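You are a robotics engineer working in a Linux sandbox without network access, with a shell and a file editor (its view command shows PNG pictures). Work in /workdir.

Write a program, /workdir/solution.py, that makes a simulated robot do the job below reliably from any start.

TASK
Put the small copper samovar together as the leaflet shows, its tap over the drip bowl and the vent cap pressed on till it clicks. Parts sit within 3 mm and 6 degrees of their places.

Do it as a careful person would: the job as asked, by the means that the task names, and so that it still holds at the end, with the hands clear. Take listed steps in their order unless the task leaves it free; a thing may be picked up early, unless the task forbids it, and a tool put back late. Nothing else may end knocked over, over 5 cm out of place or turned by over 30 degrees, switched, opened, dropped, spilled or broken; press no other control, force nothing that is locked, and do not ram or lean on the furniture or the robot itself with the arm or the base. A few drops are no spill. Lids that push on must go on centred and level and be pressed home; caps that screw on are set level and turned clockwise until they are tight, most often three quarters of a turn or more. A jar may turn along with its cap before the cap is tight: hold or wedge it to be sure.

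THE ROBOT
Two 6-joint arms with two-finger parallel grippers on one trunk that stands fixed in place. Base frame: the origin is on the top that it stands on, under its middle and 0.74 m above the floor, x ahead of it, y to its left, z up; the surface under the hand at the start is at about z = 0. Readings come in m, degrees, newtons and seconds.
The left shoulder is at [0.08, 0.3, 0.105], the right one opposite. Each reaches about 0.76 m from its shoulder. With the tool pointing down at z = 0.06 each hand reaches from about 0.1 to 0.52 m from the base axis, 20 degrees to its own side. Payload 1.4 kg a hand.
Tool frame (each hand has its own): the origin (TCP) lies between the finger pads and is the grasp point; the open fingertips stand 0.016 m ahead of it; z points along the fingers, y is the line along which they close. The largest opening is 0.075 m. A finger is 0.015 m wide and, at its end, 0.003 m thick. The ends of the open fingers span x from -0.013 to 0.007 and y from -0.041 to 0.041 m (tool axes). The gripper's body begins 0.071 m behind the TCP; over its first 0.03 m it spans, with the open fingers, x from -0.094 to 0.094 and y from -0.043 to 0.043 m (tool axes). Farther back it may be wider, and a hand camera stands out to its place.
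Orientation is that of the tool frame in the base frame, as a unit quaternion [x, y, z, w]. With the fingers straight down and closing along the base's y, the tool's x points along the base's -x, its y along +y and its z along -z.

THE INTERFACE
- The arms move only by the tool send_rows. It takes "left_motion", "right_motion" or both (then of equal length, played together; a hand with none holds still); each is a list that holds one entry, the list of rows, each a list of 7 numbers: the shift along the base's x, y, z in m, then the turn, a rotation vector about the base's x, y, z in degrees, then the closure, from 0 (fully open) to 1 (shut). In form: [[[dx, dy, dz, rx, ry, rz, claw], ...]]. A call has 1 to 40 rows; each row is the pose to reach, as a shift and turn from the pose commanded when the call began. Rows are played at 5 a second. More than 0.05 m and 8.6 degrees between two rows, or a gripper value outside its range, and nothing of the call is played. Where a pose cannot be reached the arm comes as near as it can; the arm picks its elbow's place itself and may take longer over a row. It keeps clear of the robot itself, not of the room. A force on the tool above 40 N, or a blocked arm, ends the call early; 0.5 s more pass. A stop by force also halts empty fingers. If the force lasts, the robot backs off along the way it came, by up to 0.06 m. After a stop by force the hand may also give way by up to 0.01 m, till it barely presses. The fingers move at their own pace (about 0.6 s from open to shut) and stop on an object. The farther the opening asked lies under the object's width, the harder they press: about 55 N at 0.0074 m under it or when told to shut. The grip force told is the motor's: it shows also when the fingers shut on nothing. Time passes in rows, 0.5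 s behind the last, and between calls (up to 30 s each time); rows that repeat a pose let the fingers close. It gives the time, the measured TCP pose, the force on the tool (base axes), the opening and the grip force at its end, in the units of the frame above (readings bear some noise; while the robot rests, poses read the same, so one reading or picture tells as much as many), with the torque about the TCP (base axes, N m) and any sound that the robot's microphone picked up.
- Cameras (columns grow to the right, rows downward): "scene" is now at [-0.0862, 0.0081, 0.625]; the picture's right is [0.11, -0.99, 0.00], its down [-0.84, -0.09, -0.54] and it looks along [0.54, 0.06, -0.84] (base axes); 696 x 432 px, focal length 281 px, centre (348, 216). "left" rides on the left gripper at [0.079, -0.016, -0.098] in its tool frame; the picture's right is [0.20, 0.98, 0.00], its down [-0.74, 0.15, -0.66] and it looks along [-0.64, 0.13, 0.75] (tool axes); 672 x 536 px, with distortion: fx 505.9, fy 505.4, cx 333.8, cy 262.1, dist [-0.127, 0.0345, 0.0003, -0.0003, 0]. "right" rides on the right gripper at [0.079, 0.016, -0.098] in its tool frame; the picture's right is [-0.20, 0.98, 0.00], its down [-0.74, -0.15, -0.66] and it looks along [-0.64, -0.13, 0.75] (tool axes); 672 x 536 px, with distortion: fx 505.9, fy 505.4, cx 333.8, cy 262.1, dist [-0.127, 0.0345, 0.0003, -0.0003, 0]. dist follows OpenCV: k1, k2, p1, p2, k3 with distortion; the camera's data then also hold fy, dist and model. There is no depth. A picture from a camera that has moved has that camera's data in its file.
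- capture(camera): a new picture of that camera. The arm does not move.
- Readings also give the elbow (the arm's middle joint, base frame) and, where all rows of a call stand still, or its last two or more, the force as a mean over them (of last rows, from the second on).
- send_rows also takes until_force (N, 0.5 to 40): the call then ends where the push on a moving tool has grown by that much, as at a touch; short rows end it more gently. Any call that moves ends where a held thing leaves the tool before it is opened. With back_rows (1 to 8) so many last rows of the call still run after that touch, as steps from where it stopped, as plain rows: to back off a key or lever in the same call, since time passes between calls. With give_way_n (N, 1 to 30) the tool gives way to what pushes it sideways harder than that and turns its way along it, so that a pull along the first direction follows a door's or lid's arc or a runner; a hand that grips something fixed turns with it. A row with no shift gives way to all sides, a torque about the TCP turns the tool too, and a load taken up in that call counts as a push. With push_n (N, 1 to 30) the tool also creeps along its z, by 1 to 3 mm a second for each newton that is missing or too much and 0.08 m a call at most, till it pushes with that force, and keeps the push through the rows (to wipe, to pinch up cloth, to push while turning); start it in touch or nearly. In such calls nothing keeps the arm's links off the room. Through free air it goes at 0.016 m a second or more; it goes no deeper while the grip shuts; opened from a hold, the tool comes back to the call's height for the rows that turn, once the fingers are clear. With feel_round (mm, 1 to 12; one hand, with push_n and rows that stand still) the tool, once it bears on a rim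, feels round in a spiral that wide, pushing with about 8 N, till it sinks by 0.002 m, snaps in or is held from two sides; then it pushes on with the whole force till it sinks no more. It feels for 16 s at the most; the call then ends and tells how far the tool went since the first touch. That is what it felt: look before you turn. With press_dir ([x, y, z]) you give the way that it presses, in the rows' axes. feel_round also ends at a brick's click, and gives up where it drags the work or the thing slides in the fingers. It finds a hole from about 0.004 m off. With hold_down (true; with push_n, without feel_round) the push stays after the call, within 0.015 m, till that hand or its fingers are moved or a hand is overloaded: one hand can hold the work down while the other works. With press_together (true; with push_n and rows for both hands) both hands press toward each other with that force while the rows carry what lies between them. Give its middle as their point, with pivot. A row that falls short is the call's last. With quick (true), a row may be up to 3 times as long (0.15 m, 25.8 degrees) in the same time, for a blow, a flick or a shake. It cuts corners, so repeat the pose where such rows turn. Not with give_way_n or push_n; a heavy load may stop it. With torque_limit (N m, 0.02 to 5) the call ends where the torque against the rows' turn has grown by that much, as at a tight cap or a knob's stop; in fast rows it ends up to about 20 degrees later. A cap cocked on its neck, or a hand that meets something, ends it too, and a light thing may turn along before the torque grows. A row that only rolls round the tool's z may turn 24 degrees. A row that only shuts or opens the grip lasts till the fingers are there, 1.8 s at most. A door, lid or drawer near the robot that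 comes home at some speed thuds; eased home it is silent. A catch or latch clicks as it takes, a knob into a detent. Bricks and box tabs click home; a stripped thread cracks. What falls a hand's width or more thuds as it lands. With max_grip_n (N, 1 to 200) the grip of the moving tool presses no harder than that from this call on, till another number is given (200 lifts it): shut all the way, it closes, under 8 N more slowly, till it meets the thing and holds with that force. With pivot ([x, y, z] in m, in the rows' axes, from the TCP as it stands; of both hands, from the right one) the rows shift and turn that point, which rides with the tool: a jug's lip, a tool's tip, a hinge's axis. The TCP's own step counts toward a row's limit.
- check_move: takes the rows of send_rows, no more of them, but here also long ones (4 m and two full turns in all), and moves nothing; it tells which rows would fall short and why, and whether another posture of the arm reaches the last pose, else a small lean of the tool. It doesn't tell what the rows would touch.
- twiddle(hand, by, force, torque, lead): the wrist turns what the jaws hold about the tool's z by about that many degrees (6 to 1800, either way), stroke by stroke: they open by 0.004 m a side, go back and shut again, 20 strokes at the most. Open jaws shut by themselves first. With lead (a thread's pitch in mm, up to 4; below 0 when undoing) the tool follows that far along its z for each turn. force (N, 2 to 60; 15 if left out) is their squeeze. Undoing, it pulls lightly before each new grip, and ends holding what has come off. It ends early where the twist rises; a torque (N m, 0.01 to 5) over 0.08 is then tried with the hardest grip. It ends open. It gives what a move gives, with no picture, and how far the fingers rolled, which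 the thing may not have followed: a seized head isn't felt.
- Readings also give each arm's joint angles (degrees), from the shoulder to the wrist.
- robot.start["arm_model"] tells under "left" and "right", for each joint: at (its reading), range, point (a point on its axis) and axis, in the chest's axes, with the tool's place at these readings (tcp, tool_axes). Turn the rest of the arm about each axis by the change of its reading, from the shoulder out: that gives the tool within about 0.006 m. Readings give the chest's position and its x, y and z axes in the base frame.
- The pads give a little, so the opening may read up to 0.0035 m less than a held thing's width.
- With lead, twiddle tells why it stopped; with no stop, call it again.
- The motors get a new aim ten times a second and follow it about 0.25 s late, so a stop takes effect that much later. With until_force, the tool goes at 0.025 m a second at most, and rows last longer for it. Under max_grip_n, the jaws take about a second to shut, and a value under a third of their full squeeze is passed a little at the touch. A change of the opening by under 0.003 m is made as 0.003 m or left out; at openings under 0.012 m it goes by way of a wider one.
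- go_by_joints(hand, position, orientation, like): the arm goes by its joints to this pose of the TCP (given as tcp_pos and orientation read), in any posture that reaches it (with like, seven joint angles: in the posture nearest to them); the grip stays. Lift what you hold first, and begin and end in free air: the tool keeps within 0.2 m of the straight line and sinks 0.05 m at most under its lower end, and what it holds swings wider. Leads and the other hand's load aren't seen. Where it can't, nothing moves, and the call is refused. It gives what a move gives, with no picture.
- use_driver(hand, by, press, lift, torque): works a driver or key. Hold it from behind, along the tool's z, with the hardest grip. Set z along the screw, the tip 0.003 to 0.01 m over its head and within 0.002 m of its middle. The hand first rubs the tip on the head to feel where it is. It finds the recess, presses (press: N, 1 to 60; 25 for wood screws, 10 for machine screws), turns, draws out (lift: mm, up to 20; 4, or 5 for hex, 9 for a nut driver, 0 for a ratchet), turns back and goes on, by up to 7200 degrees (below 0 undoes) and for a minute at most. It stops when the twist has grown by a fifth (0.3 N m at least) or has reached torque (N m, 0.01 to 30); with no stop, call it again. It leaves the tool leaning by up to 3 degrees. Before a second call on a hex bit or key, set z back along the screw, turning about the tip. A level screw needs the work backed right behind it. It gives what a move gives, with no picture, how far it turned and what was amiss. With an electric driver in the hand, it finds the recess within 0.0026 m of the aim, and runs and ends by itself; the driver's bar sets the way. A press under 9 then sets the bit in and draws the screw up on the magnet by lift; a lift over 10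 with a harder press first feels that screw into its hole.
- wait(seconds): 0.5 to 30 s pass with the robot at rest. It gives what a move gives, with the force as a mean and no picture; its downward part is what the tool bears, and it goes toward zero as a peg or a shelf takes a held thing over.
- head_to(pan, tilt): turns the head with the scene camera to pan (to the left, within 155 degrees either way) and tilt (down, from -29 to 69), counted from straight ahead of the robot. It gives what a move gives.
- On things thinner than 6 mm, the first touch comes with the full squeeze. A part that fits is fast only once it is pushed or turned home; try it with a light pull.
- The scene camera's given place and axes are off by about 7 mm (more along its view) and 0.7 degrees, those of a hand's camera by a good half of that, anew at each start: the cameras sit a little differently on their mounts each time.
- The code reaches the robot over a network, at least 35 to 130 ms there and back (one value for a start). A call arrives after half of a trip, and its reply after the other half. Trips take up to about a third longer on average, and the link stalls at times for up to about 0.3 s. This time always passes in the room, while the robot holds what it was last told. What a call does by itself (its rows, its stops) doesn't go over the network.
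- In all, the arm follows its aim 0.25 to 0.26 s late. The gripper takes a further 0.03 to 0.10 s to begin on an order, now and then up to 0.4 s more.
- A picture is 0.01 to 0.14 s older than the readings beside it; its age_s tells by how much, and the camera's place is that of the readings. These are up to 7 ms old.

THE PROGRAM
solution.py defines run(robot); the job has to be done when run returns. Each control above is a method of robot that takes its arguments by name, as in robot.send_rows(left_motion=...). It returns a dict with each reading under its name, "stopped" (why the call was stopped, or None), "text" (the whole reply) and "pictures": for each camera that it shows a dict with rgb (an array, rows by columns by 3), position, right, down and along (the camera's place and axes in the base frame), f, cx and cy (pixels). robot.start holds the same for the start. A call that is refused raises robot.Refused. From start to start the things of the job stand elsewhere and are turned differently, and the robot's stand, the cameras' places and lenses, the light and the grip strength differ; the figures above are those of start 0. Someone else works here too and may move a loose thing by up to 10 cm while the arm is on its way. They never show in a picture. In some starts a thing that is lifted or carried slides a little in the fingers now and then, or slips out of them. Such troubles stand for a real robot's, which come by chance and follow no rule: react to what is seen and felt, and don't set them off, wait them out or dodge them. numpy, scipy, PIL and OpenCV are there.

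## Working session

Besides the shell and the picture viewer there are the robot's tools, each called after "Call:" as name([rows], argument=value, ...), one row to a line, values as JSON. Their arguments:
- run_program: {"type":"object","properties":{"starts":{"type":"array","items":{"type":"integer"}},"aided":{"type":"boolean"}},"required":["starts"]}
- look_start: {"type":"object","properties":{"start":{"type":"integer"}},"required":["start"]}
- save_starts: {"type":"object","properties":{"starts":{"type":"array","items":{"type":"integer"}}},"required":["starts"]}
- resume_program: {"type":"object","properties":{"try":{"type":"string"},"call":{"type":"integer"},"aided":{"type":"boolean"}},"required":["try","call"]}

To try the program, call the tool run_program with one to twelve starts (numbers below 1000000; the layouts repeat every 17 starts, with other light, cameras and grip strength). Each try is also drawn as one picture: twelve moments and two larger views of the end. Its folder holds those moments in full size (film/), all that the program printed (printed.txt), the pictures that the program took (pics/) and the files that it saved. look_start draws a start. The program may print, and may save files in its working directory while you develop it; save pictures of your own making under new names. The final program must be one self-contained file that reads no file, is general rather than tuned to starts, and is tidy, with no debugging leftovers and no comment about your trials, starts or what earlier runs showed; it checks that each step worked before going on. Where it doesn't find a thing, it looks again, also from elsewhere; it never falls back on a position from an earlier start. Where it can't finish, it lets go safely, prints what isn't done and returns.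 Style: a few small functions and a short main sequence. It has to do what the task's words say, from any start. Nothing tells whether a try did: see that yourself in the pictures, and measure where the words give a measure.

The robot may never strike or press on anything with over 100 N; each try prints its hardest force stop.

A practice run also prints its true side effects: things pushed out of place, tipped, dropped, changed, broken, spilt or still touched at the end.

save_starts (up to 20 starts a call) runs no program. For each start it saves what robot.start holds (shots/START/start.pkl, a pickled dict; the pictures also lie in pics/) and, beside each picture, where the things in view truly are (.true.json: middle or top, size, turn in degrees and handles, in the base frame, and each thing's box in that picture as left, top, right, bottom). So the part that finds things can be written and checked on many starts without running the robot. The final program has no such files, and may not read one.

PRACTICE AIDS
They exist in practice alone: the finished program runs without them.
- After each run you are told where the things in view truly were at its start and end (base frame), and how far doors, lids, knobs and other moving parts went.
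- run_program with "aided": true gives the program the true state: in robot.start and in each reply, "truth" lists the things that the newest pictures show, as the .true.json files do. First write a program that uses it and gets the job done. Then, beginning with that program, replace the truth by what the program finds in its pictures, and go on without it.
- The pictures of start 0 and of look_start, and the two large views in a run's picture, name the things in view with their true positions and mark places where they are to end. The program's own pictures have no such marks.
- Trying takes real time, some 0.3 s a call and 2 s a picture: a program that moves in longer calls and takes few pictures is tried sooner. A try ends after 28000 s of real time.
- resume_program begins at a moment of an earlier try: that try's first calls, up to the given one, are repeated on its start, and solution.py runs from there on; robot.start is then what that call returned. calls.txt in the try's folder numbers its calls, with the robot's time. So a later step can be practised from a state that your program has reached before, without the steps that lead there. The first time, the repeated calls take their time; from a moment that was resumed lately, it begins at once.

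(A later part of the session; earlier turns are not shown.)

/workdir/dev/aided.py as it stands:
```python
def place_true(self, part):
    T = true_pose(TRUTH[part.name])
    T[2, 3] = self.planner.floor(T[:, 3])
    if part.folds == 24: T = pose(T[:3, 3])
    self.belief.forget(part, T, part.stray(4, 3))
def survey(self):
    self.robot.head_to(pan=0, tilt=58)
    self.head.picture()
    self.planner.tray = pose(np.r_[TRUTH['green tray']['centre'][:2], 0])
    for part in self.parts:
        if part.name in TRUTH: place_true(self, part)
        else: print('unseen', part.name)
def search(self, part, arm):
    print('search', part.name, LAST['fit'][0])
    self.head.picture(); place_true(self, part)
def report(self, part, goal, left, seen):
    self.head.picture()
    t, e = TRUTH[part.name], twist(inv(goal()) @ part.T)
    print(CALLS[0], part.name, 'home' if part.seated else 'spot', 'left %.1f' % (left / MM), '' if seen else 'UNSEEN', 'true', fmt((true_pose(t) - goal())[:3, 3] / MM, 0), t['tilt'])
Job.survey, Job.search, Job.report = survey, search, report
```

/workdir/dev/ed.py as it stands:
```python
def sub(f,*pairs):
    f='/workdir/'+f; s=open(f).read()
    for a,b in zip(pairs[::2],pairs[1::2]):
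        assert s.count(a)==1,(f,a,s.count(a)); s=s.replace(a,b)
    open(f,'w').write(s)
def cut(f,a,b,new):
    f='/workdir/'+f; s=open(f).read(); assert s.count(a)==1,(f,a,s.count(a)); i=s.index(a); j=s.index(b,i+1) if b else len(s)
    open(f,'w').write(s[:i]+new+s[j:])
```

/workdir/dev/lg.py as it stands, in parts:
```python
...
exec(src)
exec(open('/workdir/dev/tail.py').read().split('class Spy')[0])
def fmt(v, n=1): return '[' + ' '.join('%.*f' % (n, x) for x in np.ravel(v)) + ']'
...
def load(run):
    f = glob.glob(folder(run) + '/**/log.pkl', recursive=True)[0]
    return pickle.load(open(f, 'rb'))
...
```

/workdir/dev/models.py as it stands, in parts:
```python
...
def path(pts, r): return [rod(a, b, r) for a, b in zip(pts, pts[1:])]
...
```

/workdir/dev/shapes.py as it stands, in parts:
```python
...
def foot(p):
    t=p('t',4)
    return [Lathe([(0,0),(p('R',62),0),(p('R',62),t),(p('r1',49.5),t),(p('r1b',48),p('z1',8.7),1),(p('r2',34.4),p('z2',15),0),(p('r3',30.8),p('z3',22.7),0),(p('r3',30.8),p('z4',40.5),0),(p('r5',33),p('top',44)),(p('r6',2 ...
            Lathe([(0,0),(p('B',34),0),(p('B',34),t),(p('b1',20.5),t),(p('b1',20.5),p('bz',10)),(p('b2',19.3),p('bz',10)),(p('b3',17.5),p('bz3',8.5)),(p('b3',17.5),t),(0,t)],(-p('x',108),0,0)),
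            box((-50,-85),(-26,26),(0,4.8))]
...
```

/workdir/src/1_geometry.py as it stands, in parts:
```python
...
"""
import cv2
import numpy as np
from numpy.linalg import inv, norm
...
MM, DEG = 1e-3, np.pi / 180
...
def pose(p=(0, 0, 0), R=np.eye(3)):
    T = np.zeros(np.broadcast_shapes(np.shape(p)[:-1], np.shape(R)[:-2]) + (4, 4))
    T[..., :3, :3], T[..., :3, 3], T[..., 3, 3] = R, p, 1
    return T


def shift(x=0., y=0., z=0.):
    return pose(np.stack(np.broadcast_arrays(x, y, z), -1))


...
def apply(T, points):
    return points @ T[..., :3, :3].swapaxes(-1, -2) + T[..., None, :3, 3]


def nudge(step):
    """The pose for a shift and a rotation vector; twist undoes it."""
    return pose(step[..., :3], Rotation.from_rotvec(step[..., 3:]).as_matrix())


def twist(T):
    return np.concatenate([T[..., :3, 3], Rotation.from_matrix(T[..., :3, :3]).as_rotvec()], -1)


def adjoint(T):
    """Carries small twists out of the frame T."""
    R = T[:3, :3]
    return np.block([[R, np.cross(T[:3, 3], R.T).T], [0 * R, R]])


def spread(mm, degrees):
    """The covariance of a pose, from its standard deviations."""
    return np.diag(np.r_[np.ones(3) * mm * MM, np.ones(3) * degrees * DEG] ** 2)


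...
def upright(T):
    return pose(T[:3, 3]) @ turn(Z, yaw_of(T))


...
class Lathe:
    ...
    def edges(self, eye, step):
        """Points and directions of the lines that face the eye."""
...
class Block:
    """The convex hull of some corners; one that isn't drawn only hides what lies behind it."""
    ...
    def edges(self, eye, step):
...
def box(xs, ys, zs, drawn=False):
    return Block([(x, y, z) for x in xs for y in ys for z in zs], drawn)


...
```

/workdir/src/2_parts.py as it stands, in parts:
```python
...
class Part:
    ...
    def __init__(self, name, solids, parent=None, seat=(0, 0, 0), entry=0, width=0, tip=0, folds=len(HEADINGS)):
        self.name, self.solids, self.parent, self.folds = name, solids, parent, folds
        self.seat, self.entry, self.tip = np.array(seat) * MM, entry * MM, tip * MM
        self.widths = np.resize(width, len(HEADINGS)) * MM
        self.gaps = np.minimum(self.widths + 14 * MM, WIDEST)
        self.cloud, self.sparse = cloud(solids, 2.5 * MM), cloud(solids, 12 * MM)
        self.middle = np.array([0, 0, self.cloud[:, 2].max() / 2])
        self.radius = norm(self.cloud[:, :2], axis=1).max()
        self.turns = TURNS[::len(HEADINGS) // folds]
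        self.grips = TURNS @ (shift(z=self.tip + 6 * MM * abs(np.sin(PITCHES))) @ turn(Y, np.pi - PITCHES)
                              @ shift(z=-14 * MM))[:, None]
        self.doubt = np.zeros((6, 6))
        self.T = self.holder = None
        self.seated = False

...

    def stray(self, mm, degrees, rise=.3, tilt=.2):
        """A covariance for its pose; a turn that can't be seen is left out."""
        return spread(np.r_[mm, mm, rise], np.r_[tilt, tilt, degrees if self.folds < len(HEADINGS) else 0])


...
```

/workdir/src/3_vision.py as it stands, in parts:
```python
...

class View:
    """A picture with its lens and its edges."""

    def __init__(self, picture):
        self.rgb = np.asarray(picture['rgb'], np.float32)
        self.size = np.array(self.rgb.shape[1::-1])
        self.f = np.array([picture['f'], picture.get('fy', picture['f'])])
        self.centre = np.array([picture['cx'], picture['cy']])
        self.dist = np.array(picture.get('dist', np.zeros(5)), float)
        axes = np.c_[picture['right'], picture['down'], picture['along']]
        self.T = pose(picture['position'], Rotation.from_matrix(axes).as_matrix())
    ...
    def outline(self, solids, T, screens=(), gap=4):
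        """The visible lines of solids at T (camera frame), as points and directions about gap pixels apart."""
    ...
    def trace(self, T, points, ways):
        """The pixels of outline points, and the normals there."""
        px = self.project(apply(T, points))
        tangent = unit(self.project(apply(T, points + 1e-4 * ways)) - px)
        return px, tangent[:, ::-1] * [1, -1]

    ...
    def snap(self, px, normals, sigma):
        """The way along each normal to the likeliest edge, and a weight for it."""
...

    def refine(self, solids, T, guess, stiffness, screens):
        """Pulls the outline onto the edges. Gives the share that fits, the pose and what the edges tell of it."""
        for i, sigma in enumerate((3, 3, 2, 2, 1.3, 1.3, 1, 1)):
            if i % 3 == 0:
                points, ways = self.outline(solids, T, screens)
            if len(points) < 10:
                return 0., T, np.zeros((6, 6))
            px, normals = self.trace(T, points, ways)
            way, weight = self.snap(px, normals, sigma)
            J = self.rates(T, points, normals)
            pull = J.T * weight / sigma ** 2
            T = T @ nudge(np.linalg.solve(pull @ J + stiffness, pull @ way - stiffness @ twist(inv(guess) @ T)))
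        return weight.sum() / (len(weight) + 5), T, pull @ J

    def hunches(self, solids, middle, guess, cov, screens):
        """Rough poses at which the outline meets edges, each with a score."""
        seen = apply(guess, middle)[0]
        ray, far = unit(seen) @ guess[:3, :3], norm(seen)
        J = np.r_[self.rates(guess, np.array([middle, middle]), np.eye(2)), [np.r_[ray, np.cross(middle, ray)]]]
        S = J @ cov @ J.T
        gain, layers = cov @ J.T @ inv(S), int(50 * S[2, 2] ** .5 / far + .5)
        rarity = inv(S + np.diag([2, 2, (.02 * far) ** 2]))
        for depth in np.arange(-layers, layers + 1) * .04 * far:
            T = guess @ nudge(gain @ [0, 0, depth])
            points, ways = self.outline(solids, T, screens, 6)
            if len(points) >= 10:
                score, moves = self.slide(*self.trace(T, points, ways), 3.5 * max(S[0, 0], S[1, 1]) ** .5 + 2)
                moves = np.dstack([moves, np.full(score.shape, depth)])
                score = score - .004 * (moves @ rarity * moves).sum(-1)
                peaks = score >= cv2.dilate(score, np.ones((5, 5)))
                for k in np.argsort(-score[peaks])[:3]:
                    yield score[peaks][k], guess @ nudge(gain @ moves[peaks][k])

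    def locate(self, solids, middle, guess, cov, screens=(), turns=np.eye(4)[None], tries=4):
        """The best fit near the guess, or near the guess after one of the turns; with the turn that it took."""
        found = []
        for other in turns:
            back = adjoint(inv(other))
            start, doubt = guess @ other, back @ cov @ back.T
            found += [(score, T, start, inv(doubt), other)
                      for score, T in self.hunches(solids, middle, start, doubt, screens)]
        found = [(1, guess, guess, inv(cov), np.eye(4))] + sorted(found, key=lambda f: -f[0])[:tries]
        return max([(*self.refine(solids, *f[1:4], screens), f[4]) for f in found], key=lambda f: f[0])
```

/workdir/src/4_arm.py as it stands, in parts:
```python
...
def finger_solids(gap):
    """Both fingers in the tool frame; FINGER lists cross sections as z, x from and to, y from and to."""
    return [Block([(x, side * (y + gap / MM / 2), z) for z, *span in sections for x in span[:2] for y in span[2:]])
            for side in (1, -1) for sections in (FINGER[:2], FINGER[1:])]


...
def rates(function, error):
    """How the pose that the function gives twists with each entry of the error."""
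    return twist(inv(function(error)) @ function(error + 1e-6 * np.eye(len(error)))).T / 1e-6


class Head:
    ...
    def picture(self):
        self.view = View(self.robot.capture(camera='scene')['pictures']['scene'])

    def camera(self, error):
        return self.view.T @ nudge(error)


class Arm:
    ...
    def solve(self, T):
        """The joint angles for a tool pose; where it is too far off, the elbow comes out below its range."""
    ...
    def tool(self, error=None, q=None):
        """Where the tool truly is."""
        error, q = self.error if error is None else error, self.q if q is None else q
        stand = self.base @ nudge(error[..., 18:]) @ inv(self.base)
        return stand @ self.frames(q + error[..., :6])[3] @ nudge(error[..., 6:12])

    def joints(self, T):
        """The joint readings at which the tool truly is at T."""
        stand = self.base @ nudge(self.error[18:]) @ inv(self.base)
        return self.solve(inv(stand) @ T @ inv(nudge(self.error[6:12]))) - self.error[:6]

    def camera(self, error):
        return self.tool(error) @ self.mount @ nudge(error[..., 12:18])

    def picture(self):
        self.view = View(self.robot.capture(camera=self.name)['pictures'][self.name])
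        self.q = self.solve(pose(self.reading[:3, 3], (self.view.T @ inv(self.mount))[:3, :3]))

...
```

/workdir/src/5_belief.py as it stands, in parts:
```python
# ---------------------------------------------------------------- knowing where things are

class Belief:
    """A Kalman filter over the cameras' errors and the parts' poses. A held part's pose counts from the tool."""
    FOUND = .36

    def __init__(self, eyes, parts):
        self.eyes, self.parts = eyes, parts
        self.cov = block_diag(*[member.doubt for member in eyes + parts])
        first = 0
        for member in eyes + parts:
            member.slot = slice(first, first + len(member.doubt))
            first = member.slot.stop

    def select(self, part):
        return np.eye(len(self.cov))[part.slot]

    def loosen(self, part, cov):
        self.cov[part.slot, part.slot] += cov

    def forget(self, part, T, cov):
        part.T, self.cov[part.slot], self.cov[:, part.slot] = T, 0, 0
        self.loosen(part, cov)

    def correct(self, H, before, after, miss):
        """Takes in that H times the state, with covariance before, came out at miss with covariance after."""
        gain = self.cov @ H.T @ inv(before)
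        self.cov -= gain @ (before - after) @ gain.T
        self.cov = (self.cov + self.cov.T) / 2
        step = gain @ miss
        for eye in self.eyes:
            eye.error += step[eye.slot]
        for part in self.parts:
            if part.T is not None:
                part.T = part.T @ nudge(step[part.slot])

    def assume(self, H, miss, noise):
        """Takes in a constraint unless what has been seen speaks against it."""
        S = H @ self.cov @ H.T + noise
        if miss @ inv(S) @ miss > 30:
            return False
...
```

View /tmp/m.png

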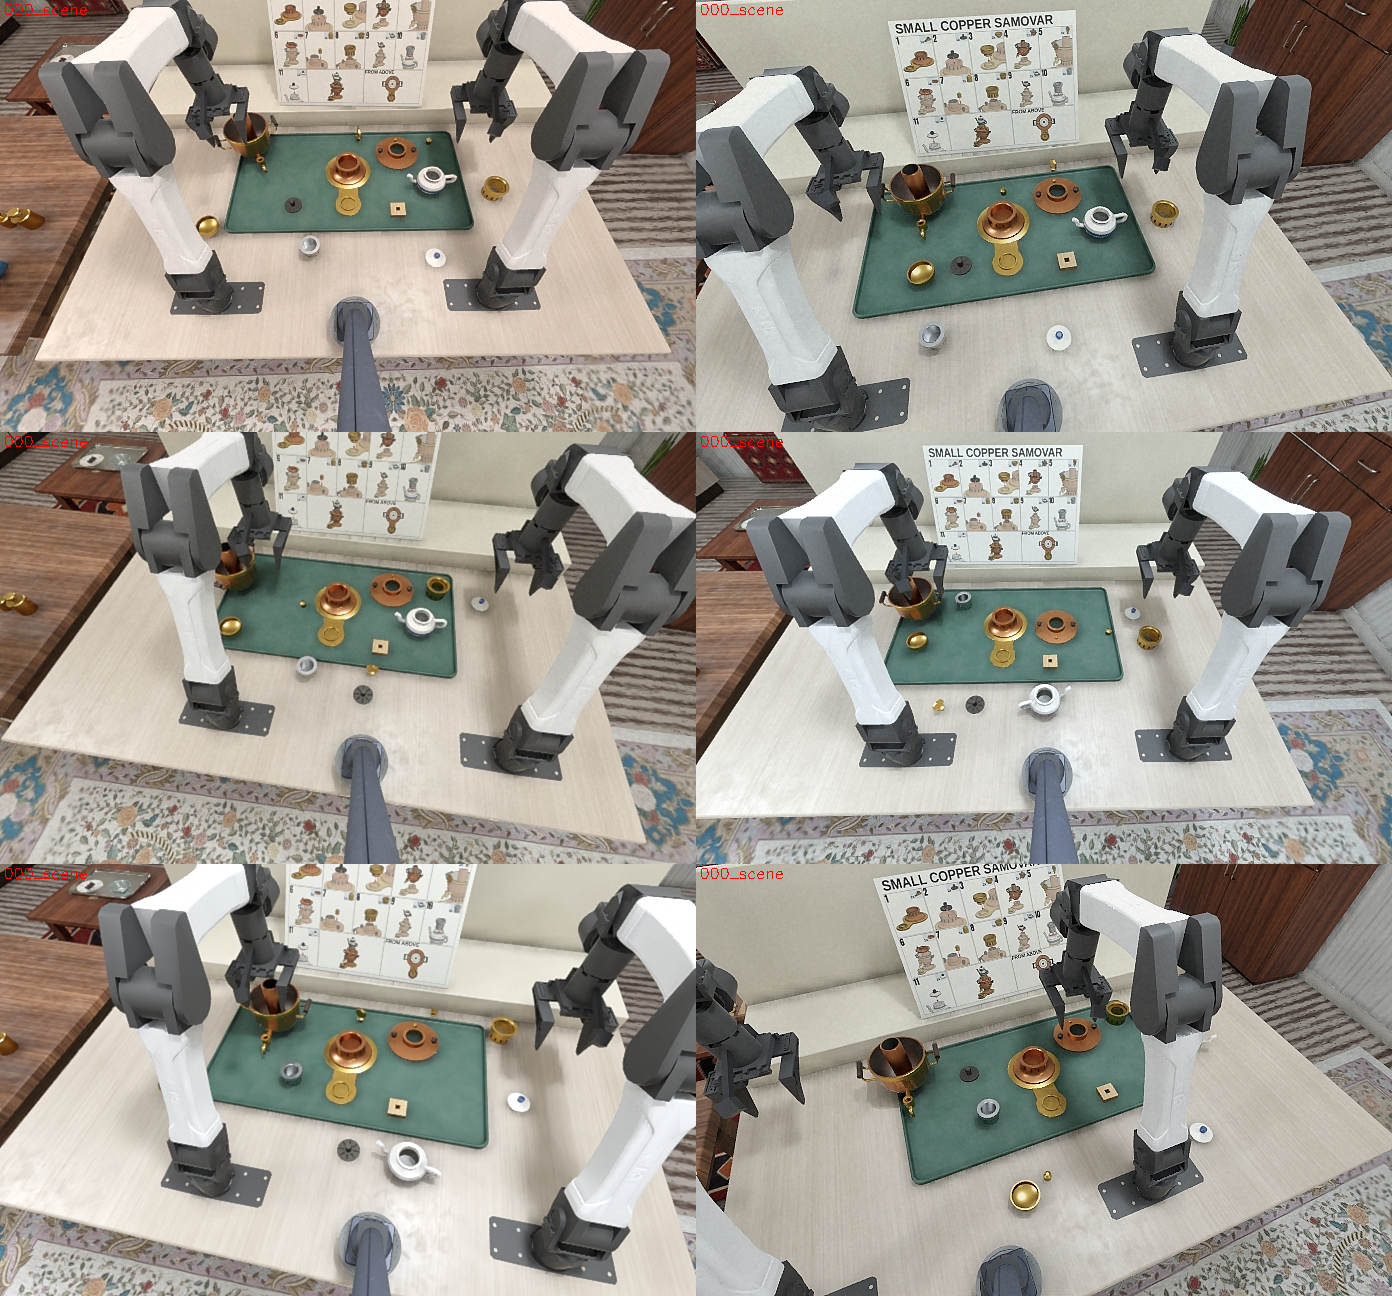

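```bash
cd /workdir/dev; cat > /tmp/e2.py <<'EOF'
import sys; sys.path.insert(0,'/workdir/dev')
from ed import *
cut('src/2_parts.py',"        self.T = self.holder = None","    def stray(",'''        self.T = self.base = None

    def where(self):
        """Its pose T counts from its base: the arm that holds it, the parent that it sits on, or nothing."""
        return self.base.where() @ self.T if self.base else self.T

    @property
    def held(self):
        return self.base not in (None, self.parent)

    @property
    def seated(self):
        return self.base is self.parent

    def home(self):
        """Where it belongs: on its parent as that now stands, and turned like the foot."""
        if not self.parent:
            return upright(self.T)
        return pose(apply(self.parent.where(), self.seat)[0], self.parent.home()[:3, :3])

''')
open('/workdir/src/5_belief.py','w').write('''# ---------------------------------------------------------------- knowing where things are

class Belief:
    """A Kalman filter over the cameras' errors and the parts' poses."""
    FOUND = .4

    def __init__(self, eyes, parts):
        self.eyes, self.parts = eyes, parts
        self.cov = block_diag(*[member.doubt for member in eyes + parts])
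        first = 0
        for member in eyes + parts:
            member.slot = slice(first, first + len(member.doubt))
            first = member.slot.stop

    def select(self, member):
        return np.eye(len(self.cov))[member.slot]

    def sway(self, thing):
        """How the pose of a tool or a part twists with the state."""
        if isinstance(thing, Arm):
            return rates(thing.tool, thing.error) @ self.select(thing)
        return self.select(thing) + (adjoint(inv(thing.T)) @ self.sway(thing.base) if thing.base else 0)

    def loosen(self, part, cov):
        self.cov[part.slot, part.slot] += cov

    def forget(self, part, T, cov):
        part.T, part.base, self.cov[part.slot], self.cov[:, part.slot] = T, None, 0, 0
        self.loosen(part, cov)

    def restate(self, part, T, H):
        F = np.eye(len(self.cov))
        F[part.slot] = H
        part.T, self.cov = T, F @ self.cov @ F.T

    def rebase(self, part, base):
        T = inv(base.where()) @ part.where() if base else part.where()
        self.restate(part, T, self.sway(part) - (adjoint(inv(T)) @ self.sway(base) if base else 0))
        part.base = base

    def correct(self, H, before, after, miss):
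        """Takes in that H times the state, with covariance before, came out at miss with covariance after."""
        gain = self.cov @ H.T @ inv(before)
        self.cov -= gain @ (before - after) @ gain.T
        self.cov = (self.cov + self.cov.T) / 2
        step = gain @ miss
        for eye in self.eyes:
            eye.error += step[eye.slot]
        for part in self.parts:
            if part.T is not None:
                part.T = part.T @ nudge(step[part.slot])

    def assume(self, H, miss, noise):
        """Takes in a constraint unless what has been seen speaks against it."""
        S = H @ self.cov @ H.T + noise
        if miss @ inv(S) @ miss > 25:
            return False
        self.correct(H, S, 0 * S, miss)
        return True

    def stand(self, part, at, mm):
        """The part stands upright at that point of its base, give or take mm along x, y and z."""
        miss = twist(inv(part.T) @ pose(at, upright(part.T)[:3, :3]))
        return self.assume(self.select(part)[:5], miss[:5], spread(np.array(mm), .25)[:5, :5])

    def wander(self, arm):
        """The drift is lost, little by little, as the posture changes."""
        kept = np.exp(-norm(arm.q - arm.q_seen) / (40 * DEG))
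        drift = slice(arm.slot.start + 6, arm.slot.start + 12)
        arm.q_seen = arm.q
        arm.error[6:12] *= kept
        self.cov[drift] *= kept
        self.cov[:, drift] *= kept
        self.cov[drift, drift] += (1 - kept ** 2) * arm.DRIFT

    def expect(self, eye, part):
        """The part's pose in the camera's frame, how that twists with the state, and its covariance."""
        guess = inv(eye.camera(eye.error)) @ part.where()
        H = self.sway(part) - adjoint(inv(guess)) @ rates(eye.camera, eye.error) @ self.select(eye)
        depth = np.r_[apply(guess, part.middle)[0] @ guess[:3, :3], 0, 0, 0] * .1 * MM / part.radius
        about = adjoint(pose(part.middle))
        blur = np.outer(depth, depth) + about @ spread(.12, .15 * MM / part.radius / DEG) @ about.T
        return guess, H, H @ self.cov @ H.T + blur

    def screens(self, eye, part):
        """What may hide the part from that camera."""
        back = inv(eye.camera(eye.error))
        screens = []
        if isinstance(eye, Arm):
            screens.append((finger_solids(eye.opening) + [box((-95, 28), (-90, 90), (-72, -90))], back @ eye.tool()))
        ray = apply(back @ part.where(), part.middle)[0]
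        for other in self.parts:
            if other is not part and other.T is not None:
                at = back @ other.where()
                middle = apply(at, other.middle)[0]
                nearest = ray * np.clip(middle @ ray / (ray @ ray), 0, 1)
                if norm(middle - nearest) < 1.3 * (other.radius + part.radius):
                    screens.append((other.solids, at))
        return screens

    def see(self, eye, part, strays=(), turns=np.eye(4)[None]):
        """Fits the part to the eye's last picture.

        Only if it fits clearly better that way, it is taken to have turned by one of the turns, and the strays
        (pairs of a part and a covariance) to have moved.
        """
        def stray():
            return sum(H[:, other.slot] @ cov @ H[:, other.slot].T for other, cov in strays)

        screens, (guess, H, S) = self.screens(eye, part), self.expect(eye, part)
        fit = eye.view.locate(part.solids, part.middle, guess, S, screens, tries=2)
        if strays:
            far = eye.view.locate(part.solids, part.middle, guess, S + stray(), screens, turns)
            if far.score > max(fit.score + .03, self.FOUND) and far.merit > fit.merit + 6:
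                fit = far
                self.restate(part, part.T @ fit.turn, adjoint(inv(fit.turn)) @ self.select(part))
                for other, cov in strays:
                    self.loosen(other, cov)
                guess, H, S = self.expect(eye, part)
        if fit.score > self.FOUND:
            self.correct(H, S, inv(fit.told + inv(S)), twist(inv(guess) @ fit.T))
        return fit.score > self.FOUND

    def see_fingers(self, arm):
        """The fingers show where the camera sits on the hand."""
        at = shift(z=-20 * MM)
        solids = [Block(apply(inv(at), block.corners) / MM) for block in finger_solids(arm.opening)]
        guess = inv(arm.mount @ nudge(arm.error[12:18])) @ at
        H = -adjoint(inv(guess)) @ self.select(arm)[12:18]
        S = H @ self.cov @ H.T + spread(.25, .3)
        fit = arm.view.locate(solids, np.zeros(3), guess, S, tries=8)
        if fit.score > self.FOUND:
            self.correct(H, S, inv(fit.told + inv(S)), twist(inv(guess) @ fit.T))


''')
cut('src/3_vision.py','    def refine(','    def hunches(','''    def refine(self, solids, T, guess, stiffness, screens):
        """Pulls the outline onto the edges, against a spring toward the guess. Near points count as one."""
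        for i, sigma in enumerate((3, 3, 2, 2, 1.3, 1.3, 1, 1)):
            if i % 3 == 0:
                points, ways = self.outline(solids, T, screens)
            if len(points) < 15:
                return Fit(0., -np.inf, T, 0 * stiffness, None)
            px, normals = self.trace(T, points, ways)
            way, weight = self.snap(px, normals, sigma)
            J, count = self.rates(T, points, normals), 1 / (1 / len(points) + 1 / self.COUNT)
            pull = J.T * weight * count / len(points) / (self.SHARP * sigma) ** 2
            T = T @ nudge(np.linalg.solve(pull @ J + stiffness, pull @ way - stiffness @ twist(inv(guess) @ T)))
        score, miss = weight.sum() / (len(weight) + 5), twist(inv(guess) @ T)
        return Fit(score, self.WORTH * count * (score - .3) - miss @ stiffness @ miss / 2, T, pull @ J, None)

''')
cut('src/3_vision.py','''        found = [(1, guess''',None,'''        found = [(1, guess, guess, inv(cov), np.eye(4))] + sorted(found, key=lambda f: -f[0])[:tries]
        return max([self.refine(solids, *f[1:4], screens)._replace(turn=f[4]) for f in found], key=lambda f: f.merit)


''')
sub('src/3_vision.py','''class View:
    """A picture with its lens and its edges."""
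''','''# The share of an outline that meets edges, the log odds for that, the pose, what the edges tell of it, the turn taken.
Fit = namedtuple('Fit', 'score merit T told turn')


class View:
    """A picture with its lens and its edges."""
    COUNT, SHARP, WORTH = 60, .7, 2
''')
sub('src/1_geometry.py','import cv2\n','from collections import namedtuple\n\nimport cv2\n')
sub('src/4_arm.py','''    def joints(self, T):''','''    where = tool

    def joints(self, T):''')
EOF
python3 /tmp/e2.py; python3 - <<'EOF'
from lg import *
L=load('012_start8')
import collections
for e in L[:60]:
    if e[0]=='call': print(e[1],e[2],list(e[3])[:3],list(e[4]['pictures']), 'truth' in e[4] and len(e[4]['truth']))
    elif e[2]!='play': print('   ',e[2],e[3].get('part'))
print([ (k,type(v)) for k,v in L[0][4].items()])
EOF
```

```text
0 start [] ['scene', 'right', 'left'] 13
1 send_rows ['left_motion'] [] 13
2 capture ['camera'] ['left'] 15
3 send_rows ['right_motion'] [] 12
4 capture ['camera'] ['right'] 12
5 head_to ['pan', 'tilt'] [] 12
6 capture ['camera'] ['scene'] 12
    >calibrate left
7 send_rows ['left_motion'] [] 13
8 send_rows ['left_motion'] [] 13
9 send_rows ['left_motion'] [] 13
10 capture ['camera'] ['left'] 13
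    see foot
    see foot
    see lid
    see crown
    see teapot
    see teapot lid
11 send_rows ['left_motion'] [] 12
12 send_rows ['left_motion'] [] 12
13 capture ['camera'] ['left'] 12
    see foot
    see foot
    see drip bowl
    see tank
    see lid
    see infuser
    see teapot lid
14 send_rows ['left_motion'] [] 12
15 send_rows ['left_motion'] [] 12
16 capture ['camera'] ['left'] 12
    see foot
    see foot
    see tank
    see lid
    see infuser
    see teapot lid
17 send_rows ['left_motion'] [] 13
18 send_rows ['left_motion'] [] 13
19 capture ['camera'] ['left'] 13
    see foot
    see foot
    see lid
    see vent cap
    see crown
    see teapot
    see teapot lid
20 send_rows ['left_motion'] [] 13
21 send_rows ['left_motion'] [] 13
[('stopped', <class 'NoneType'>), ('text', <class 'str'>), ('clock', <class 'float'>), ('left_tcp_pos', <class 'list'>), ('left_orientation', <class 'list'>), ('left_contact_force', <class 'list'>), ('left_torque', <class 'list'>), ('left_opening', <class 'float'>), ('left_gripper_force', <class 'float'>), ('left_joint angles', <class 'list'>), ('left_elbow', <class 'list'>), ('right_tcp_pos', <class 'list'>), ('right_orientation', <class 'list'>), ('right_contact_force', <class 'list'>), ('right_torque', <class 'list'>), ('right_opening', <class 'float'>), ('right_gripper_force', <class 'float'>), ('right_joint angles', <class 'list'>), ('right_elbow', <class 'list'>), ('chest position', <class 'list'>), ('chest axes', <class 'list'>), ('head pan, tilt', <class 'list'>), ('truth', <class 'list'>), ('arm_model', <class 'dict'>), ('pictures', <class 'dict'>)]
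```

```bash
cd /workdir; grep -n "Fit\b\|COUNT" src/3_vision.py | head; grep -n "def \|base" src/2_parts.py | head -30; grep -n "holder\|\.seated" src/*.py dev/tail.py dev/aided.py dev/plansim.py | cut -c1-150; cat dev/moves.py | head -30
```

```text
4:Fit = namedtuple('Fit', 'score merit T told turn')
9:    COUNT, SHARP, WORTH = 60, .7, 2
96:                return Fit(0., -np.inf, T, 0 * stiffness, None)
99:            J, count = self.rates(T, points, normals), 1 / (1 / len(points) + 1 / self.COUNT)
103:        return Fit(score, self.WORTH * count * (score - .3) - miss @ stiffness @ miss / 2, T, pull @ J, None)
17:    def __init__(self, name, solids, parent=None, seat=(0, 0, 0), entry=0, width=0, tip=0, folds=len(HEADINGS)):
29:        self.T = self.base = None
31:    def where(self):
32:        """Its pose T counts from its base: the arm that holds it, the parent that it sits on, or nothing."""
33:        return self.base.where() @ self.T if self.base else self.T
36:    def held(self):
37:        return self.base not in (None, self.parent)
40:    def seated(self):
41:        return self.base is self.parent
43:    def home(self):
49:    def stray(self, mm, degrees, rise=.3, tilt=.2):
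54:def foot_solids():
62:def tank_solids():
76:def key_solids():
82:def lid_solids():
90:def teapot_solids():
99:def samovar():
126:def furniture():
src/6_plan.py:21:        points += [apply(p.T, p.cloud) for p in self.parts if p.T is not None and p is not without and not p.holder]
src/6_plan.py:110:        now = np.array([self.rate_grips(arm, part, part.T, part.T @ part.grips, tree, part.seated) for arm in self.arms])
src/6_plan.py:123:        arm, tree, home = part.holder, self.obstacles(without=part), part.home()
src/8_job.py:36:        self.belief.ground(part, part.home()[2, 3] if part.seated else self.planner.floor(part.T[:, 3]))
src/8_job.py:43:        return self.belief.see(part.holder, part, slide)
src/8_job.py:50:            if part.T is not None and not part.holder and part is not near and self.in_view(arm, part) > .7:
src/8_job.py:122:        rise, part.seated = self.planner.rise(part, part.T, part.seated), False
src/8_job.py:150:        arm = part.holder
src/8_job.py:162:        self.picture(part.holder)
src/8_job.py:165:        if self.in_view(part.holder, part.parent) > .3:
src/8_job.py:166:            self.see_standing(part.holder, part.parent, 2, 3)
src/8_job.py:170:        arm, blocked = part.holder, 0
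src/8_job.py:179:        arm = part.holder
src/8_job.py:193:        arm, (home, spot) = part.holder, self.planner.choose_place(part)
src/8_job.py:203:        part.seated = spot is None
src/9_main.py:9:                if not part.seated:
dev/tail.py:40:    note('see', eye=getattr(eye, 'name', 'scene'), part=part.name, ok=ok, fit=LAST['fit'], guess=LAST['guess'], S=S, held=bool(part.hol
dev/aided.py:19:    print(CALLS[0], part.name, 'home' if part.seated else 'spot', 'left %.1f' % (left / MM), '' if seen else 'UNSEEN', 'true', fmt((tr
dev/plansim.py:20:        if p.T is None: p.T=p.home(); p.seated=True; out.append(p.name[:5]+':?'); continue
dev/plansim.py:28:            a.q=a.joints(shift(z=pl.rise(p,p.T,False))@p.T@g); p.T=inv(g); p.holder=a; a.load=p; a.gap=a.opening=a.span
dev/plansim.py:31:            a.q=a.joints(goal@g@shift(z=-BACK)); p.T=goal; p.holder=a.load=None; a.gap=a.opening=p.gaps[c[2]]
dev/plansim.py:33:            if sp is None: p.seated=True; break
dev/plansim.py:35:            txt+=' FAIL(%s)'%e; p.T=p.home(); p.seated=True; p.holder=None
"""moves.py runs: things that moved though not handled"""
from lg import *
for run in sys.argv[1].split(','):
    L=load(run); last={}; handled=set(); cur=None
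    for e in L:
        if e[0]=='note' and e[2]=='>pick': cur=e[3]['part']
        if e[0]=='note' and e[2]=='>take': handled.add(cur)
        if e[0]=='call':
            for t in e[4].get('truth') or []:
                n=NAMES.get(t['name'],t['name'])
                if n in last and n not in handled and norm(np.subtract(t['centre'],last[n][1]['centre']))>.0025:
                    print(run,last[n][0],'-',e[1],'picking',cur,'moved',n,last[n][1]['centre'],'->',t['centre'],'yaw',last[n][1]['yaw'],t['yaw'],'tilt',t['tilt'])
                last[n]=e[1],t
```

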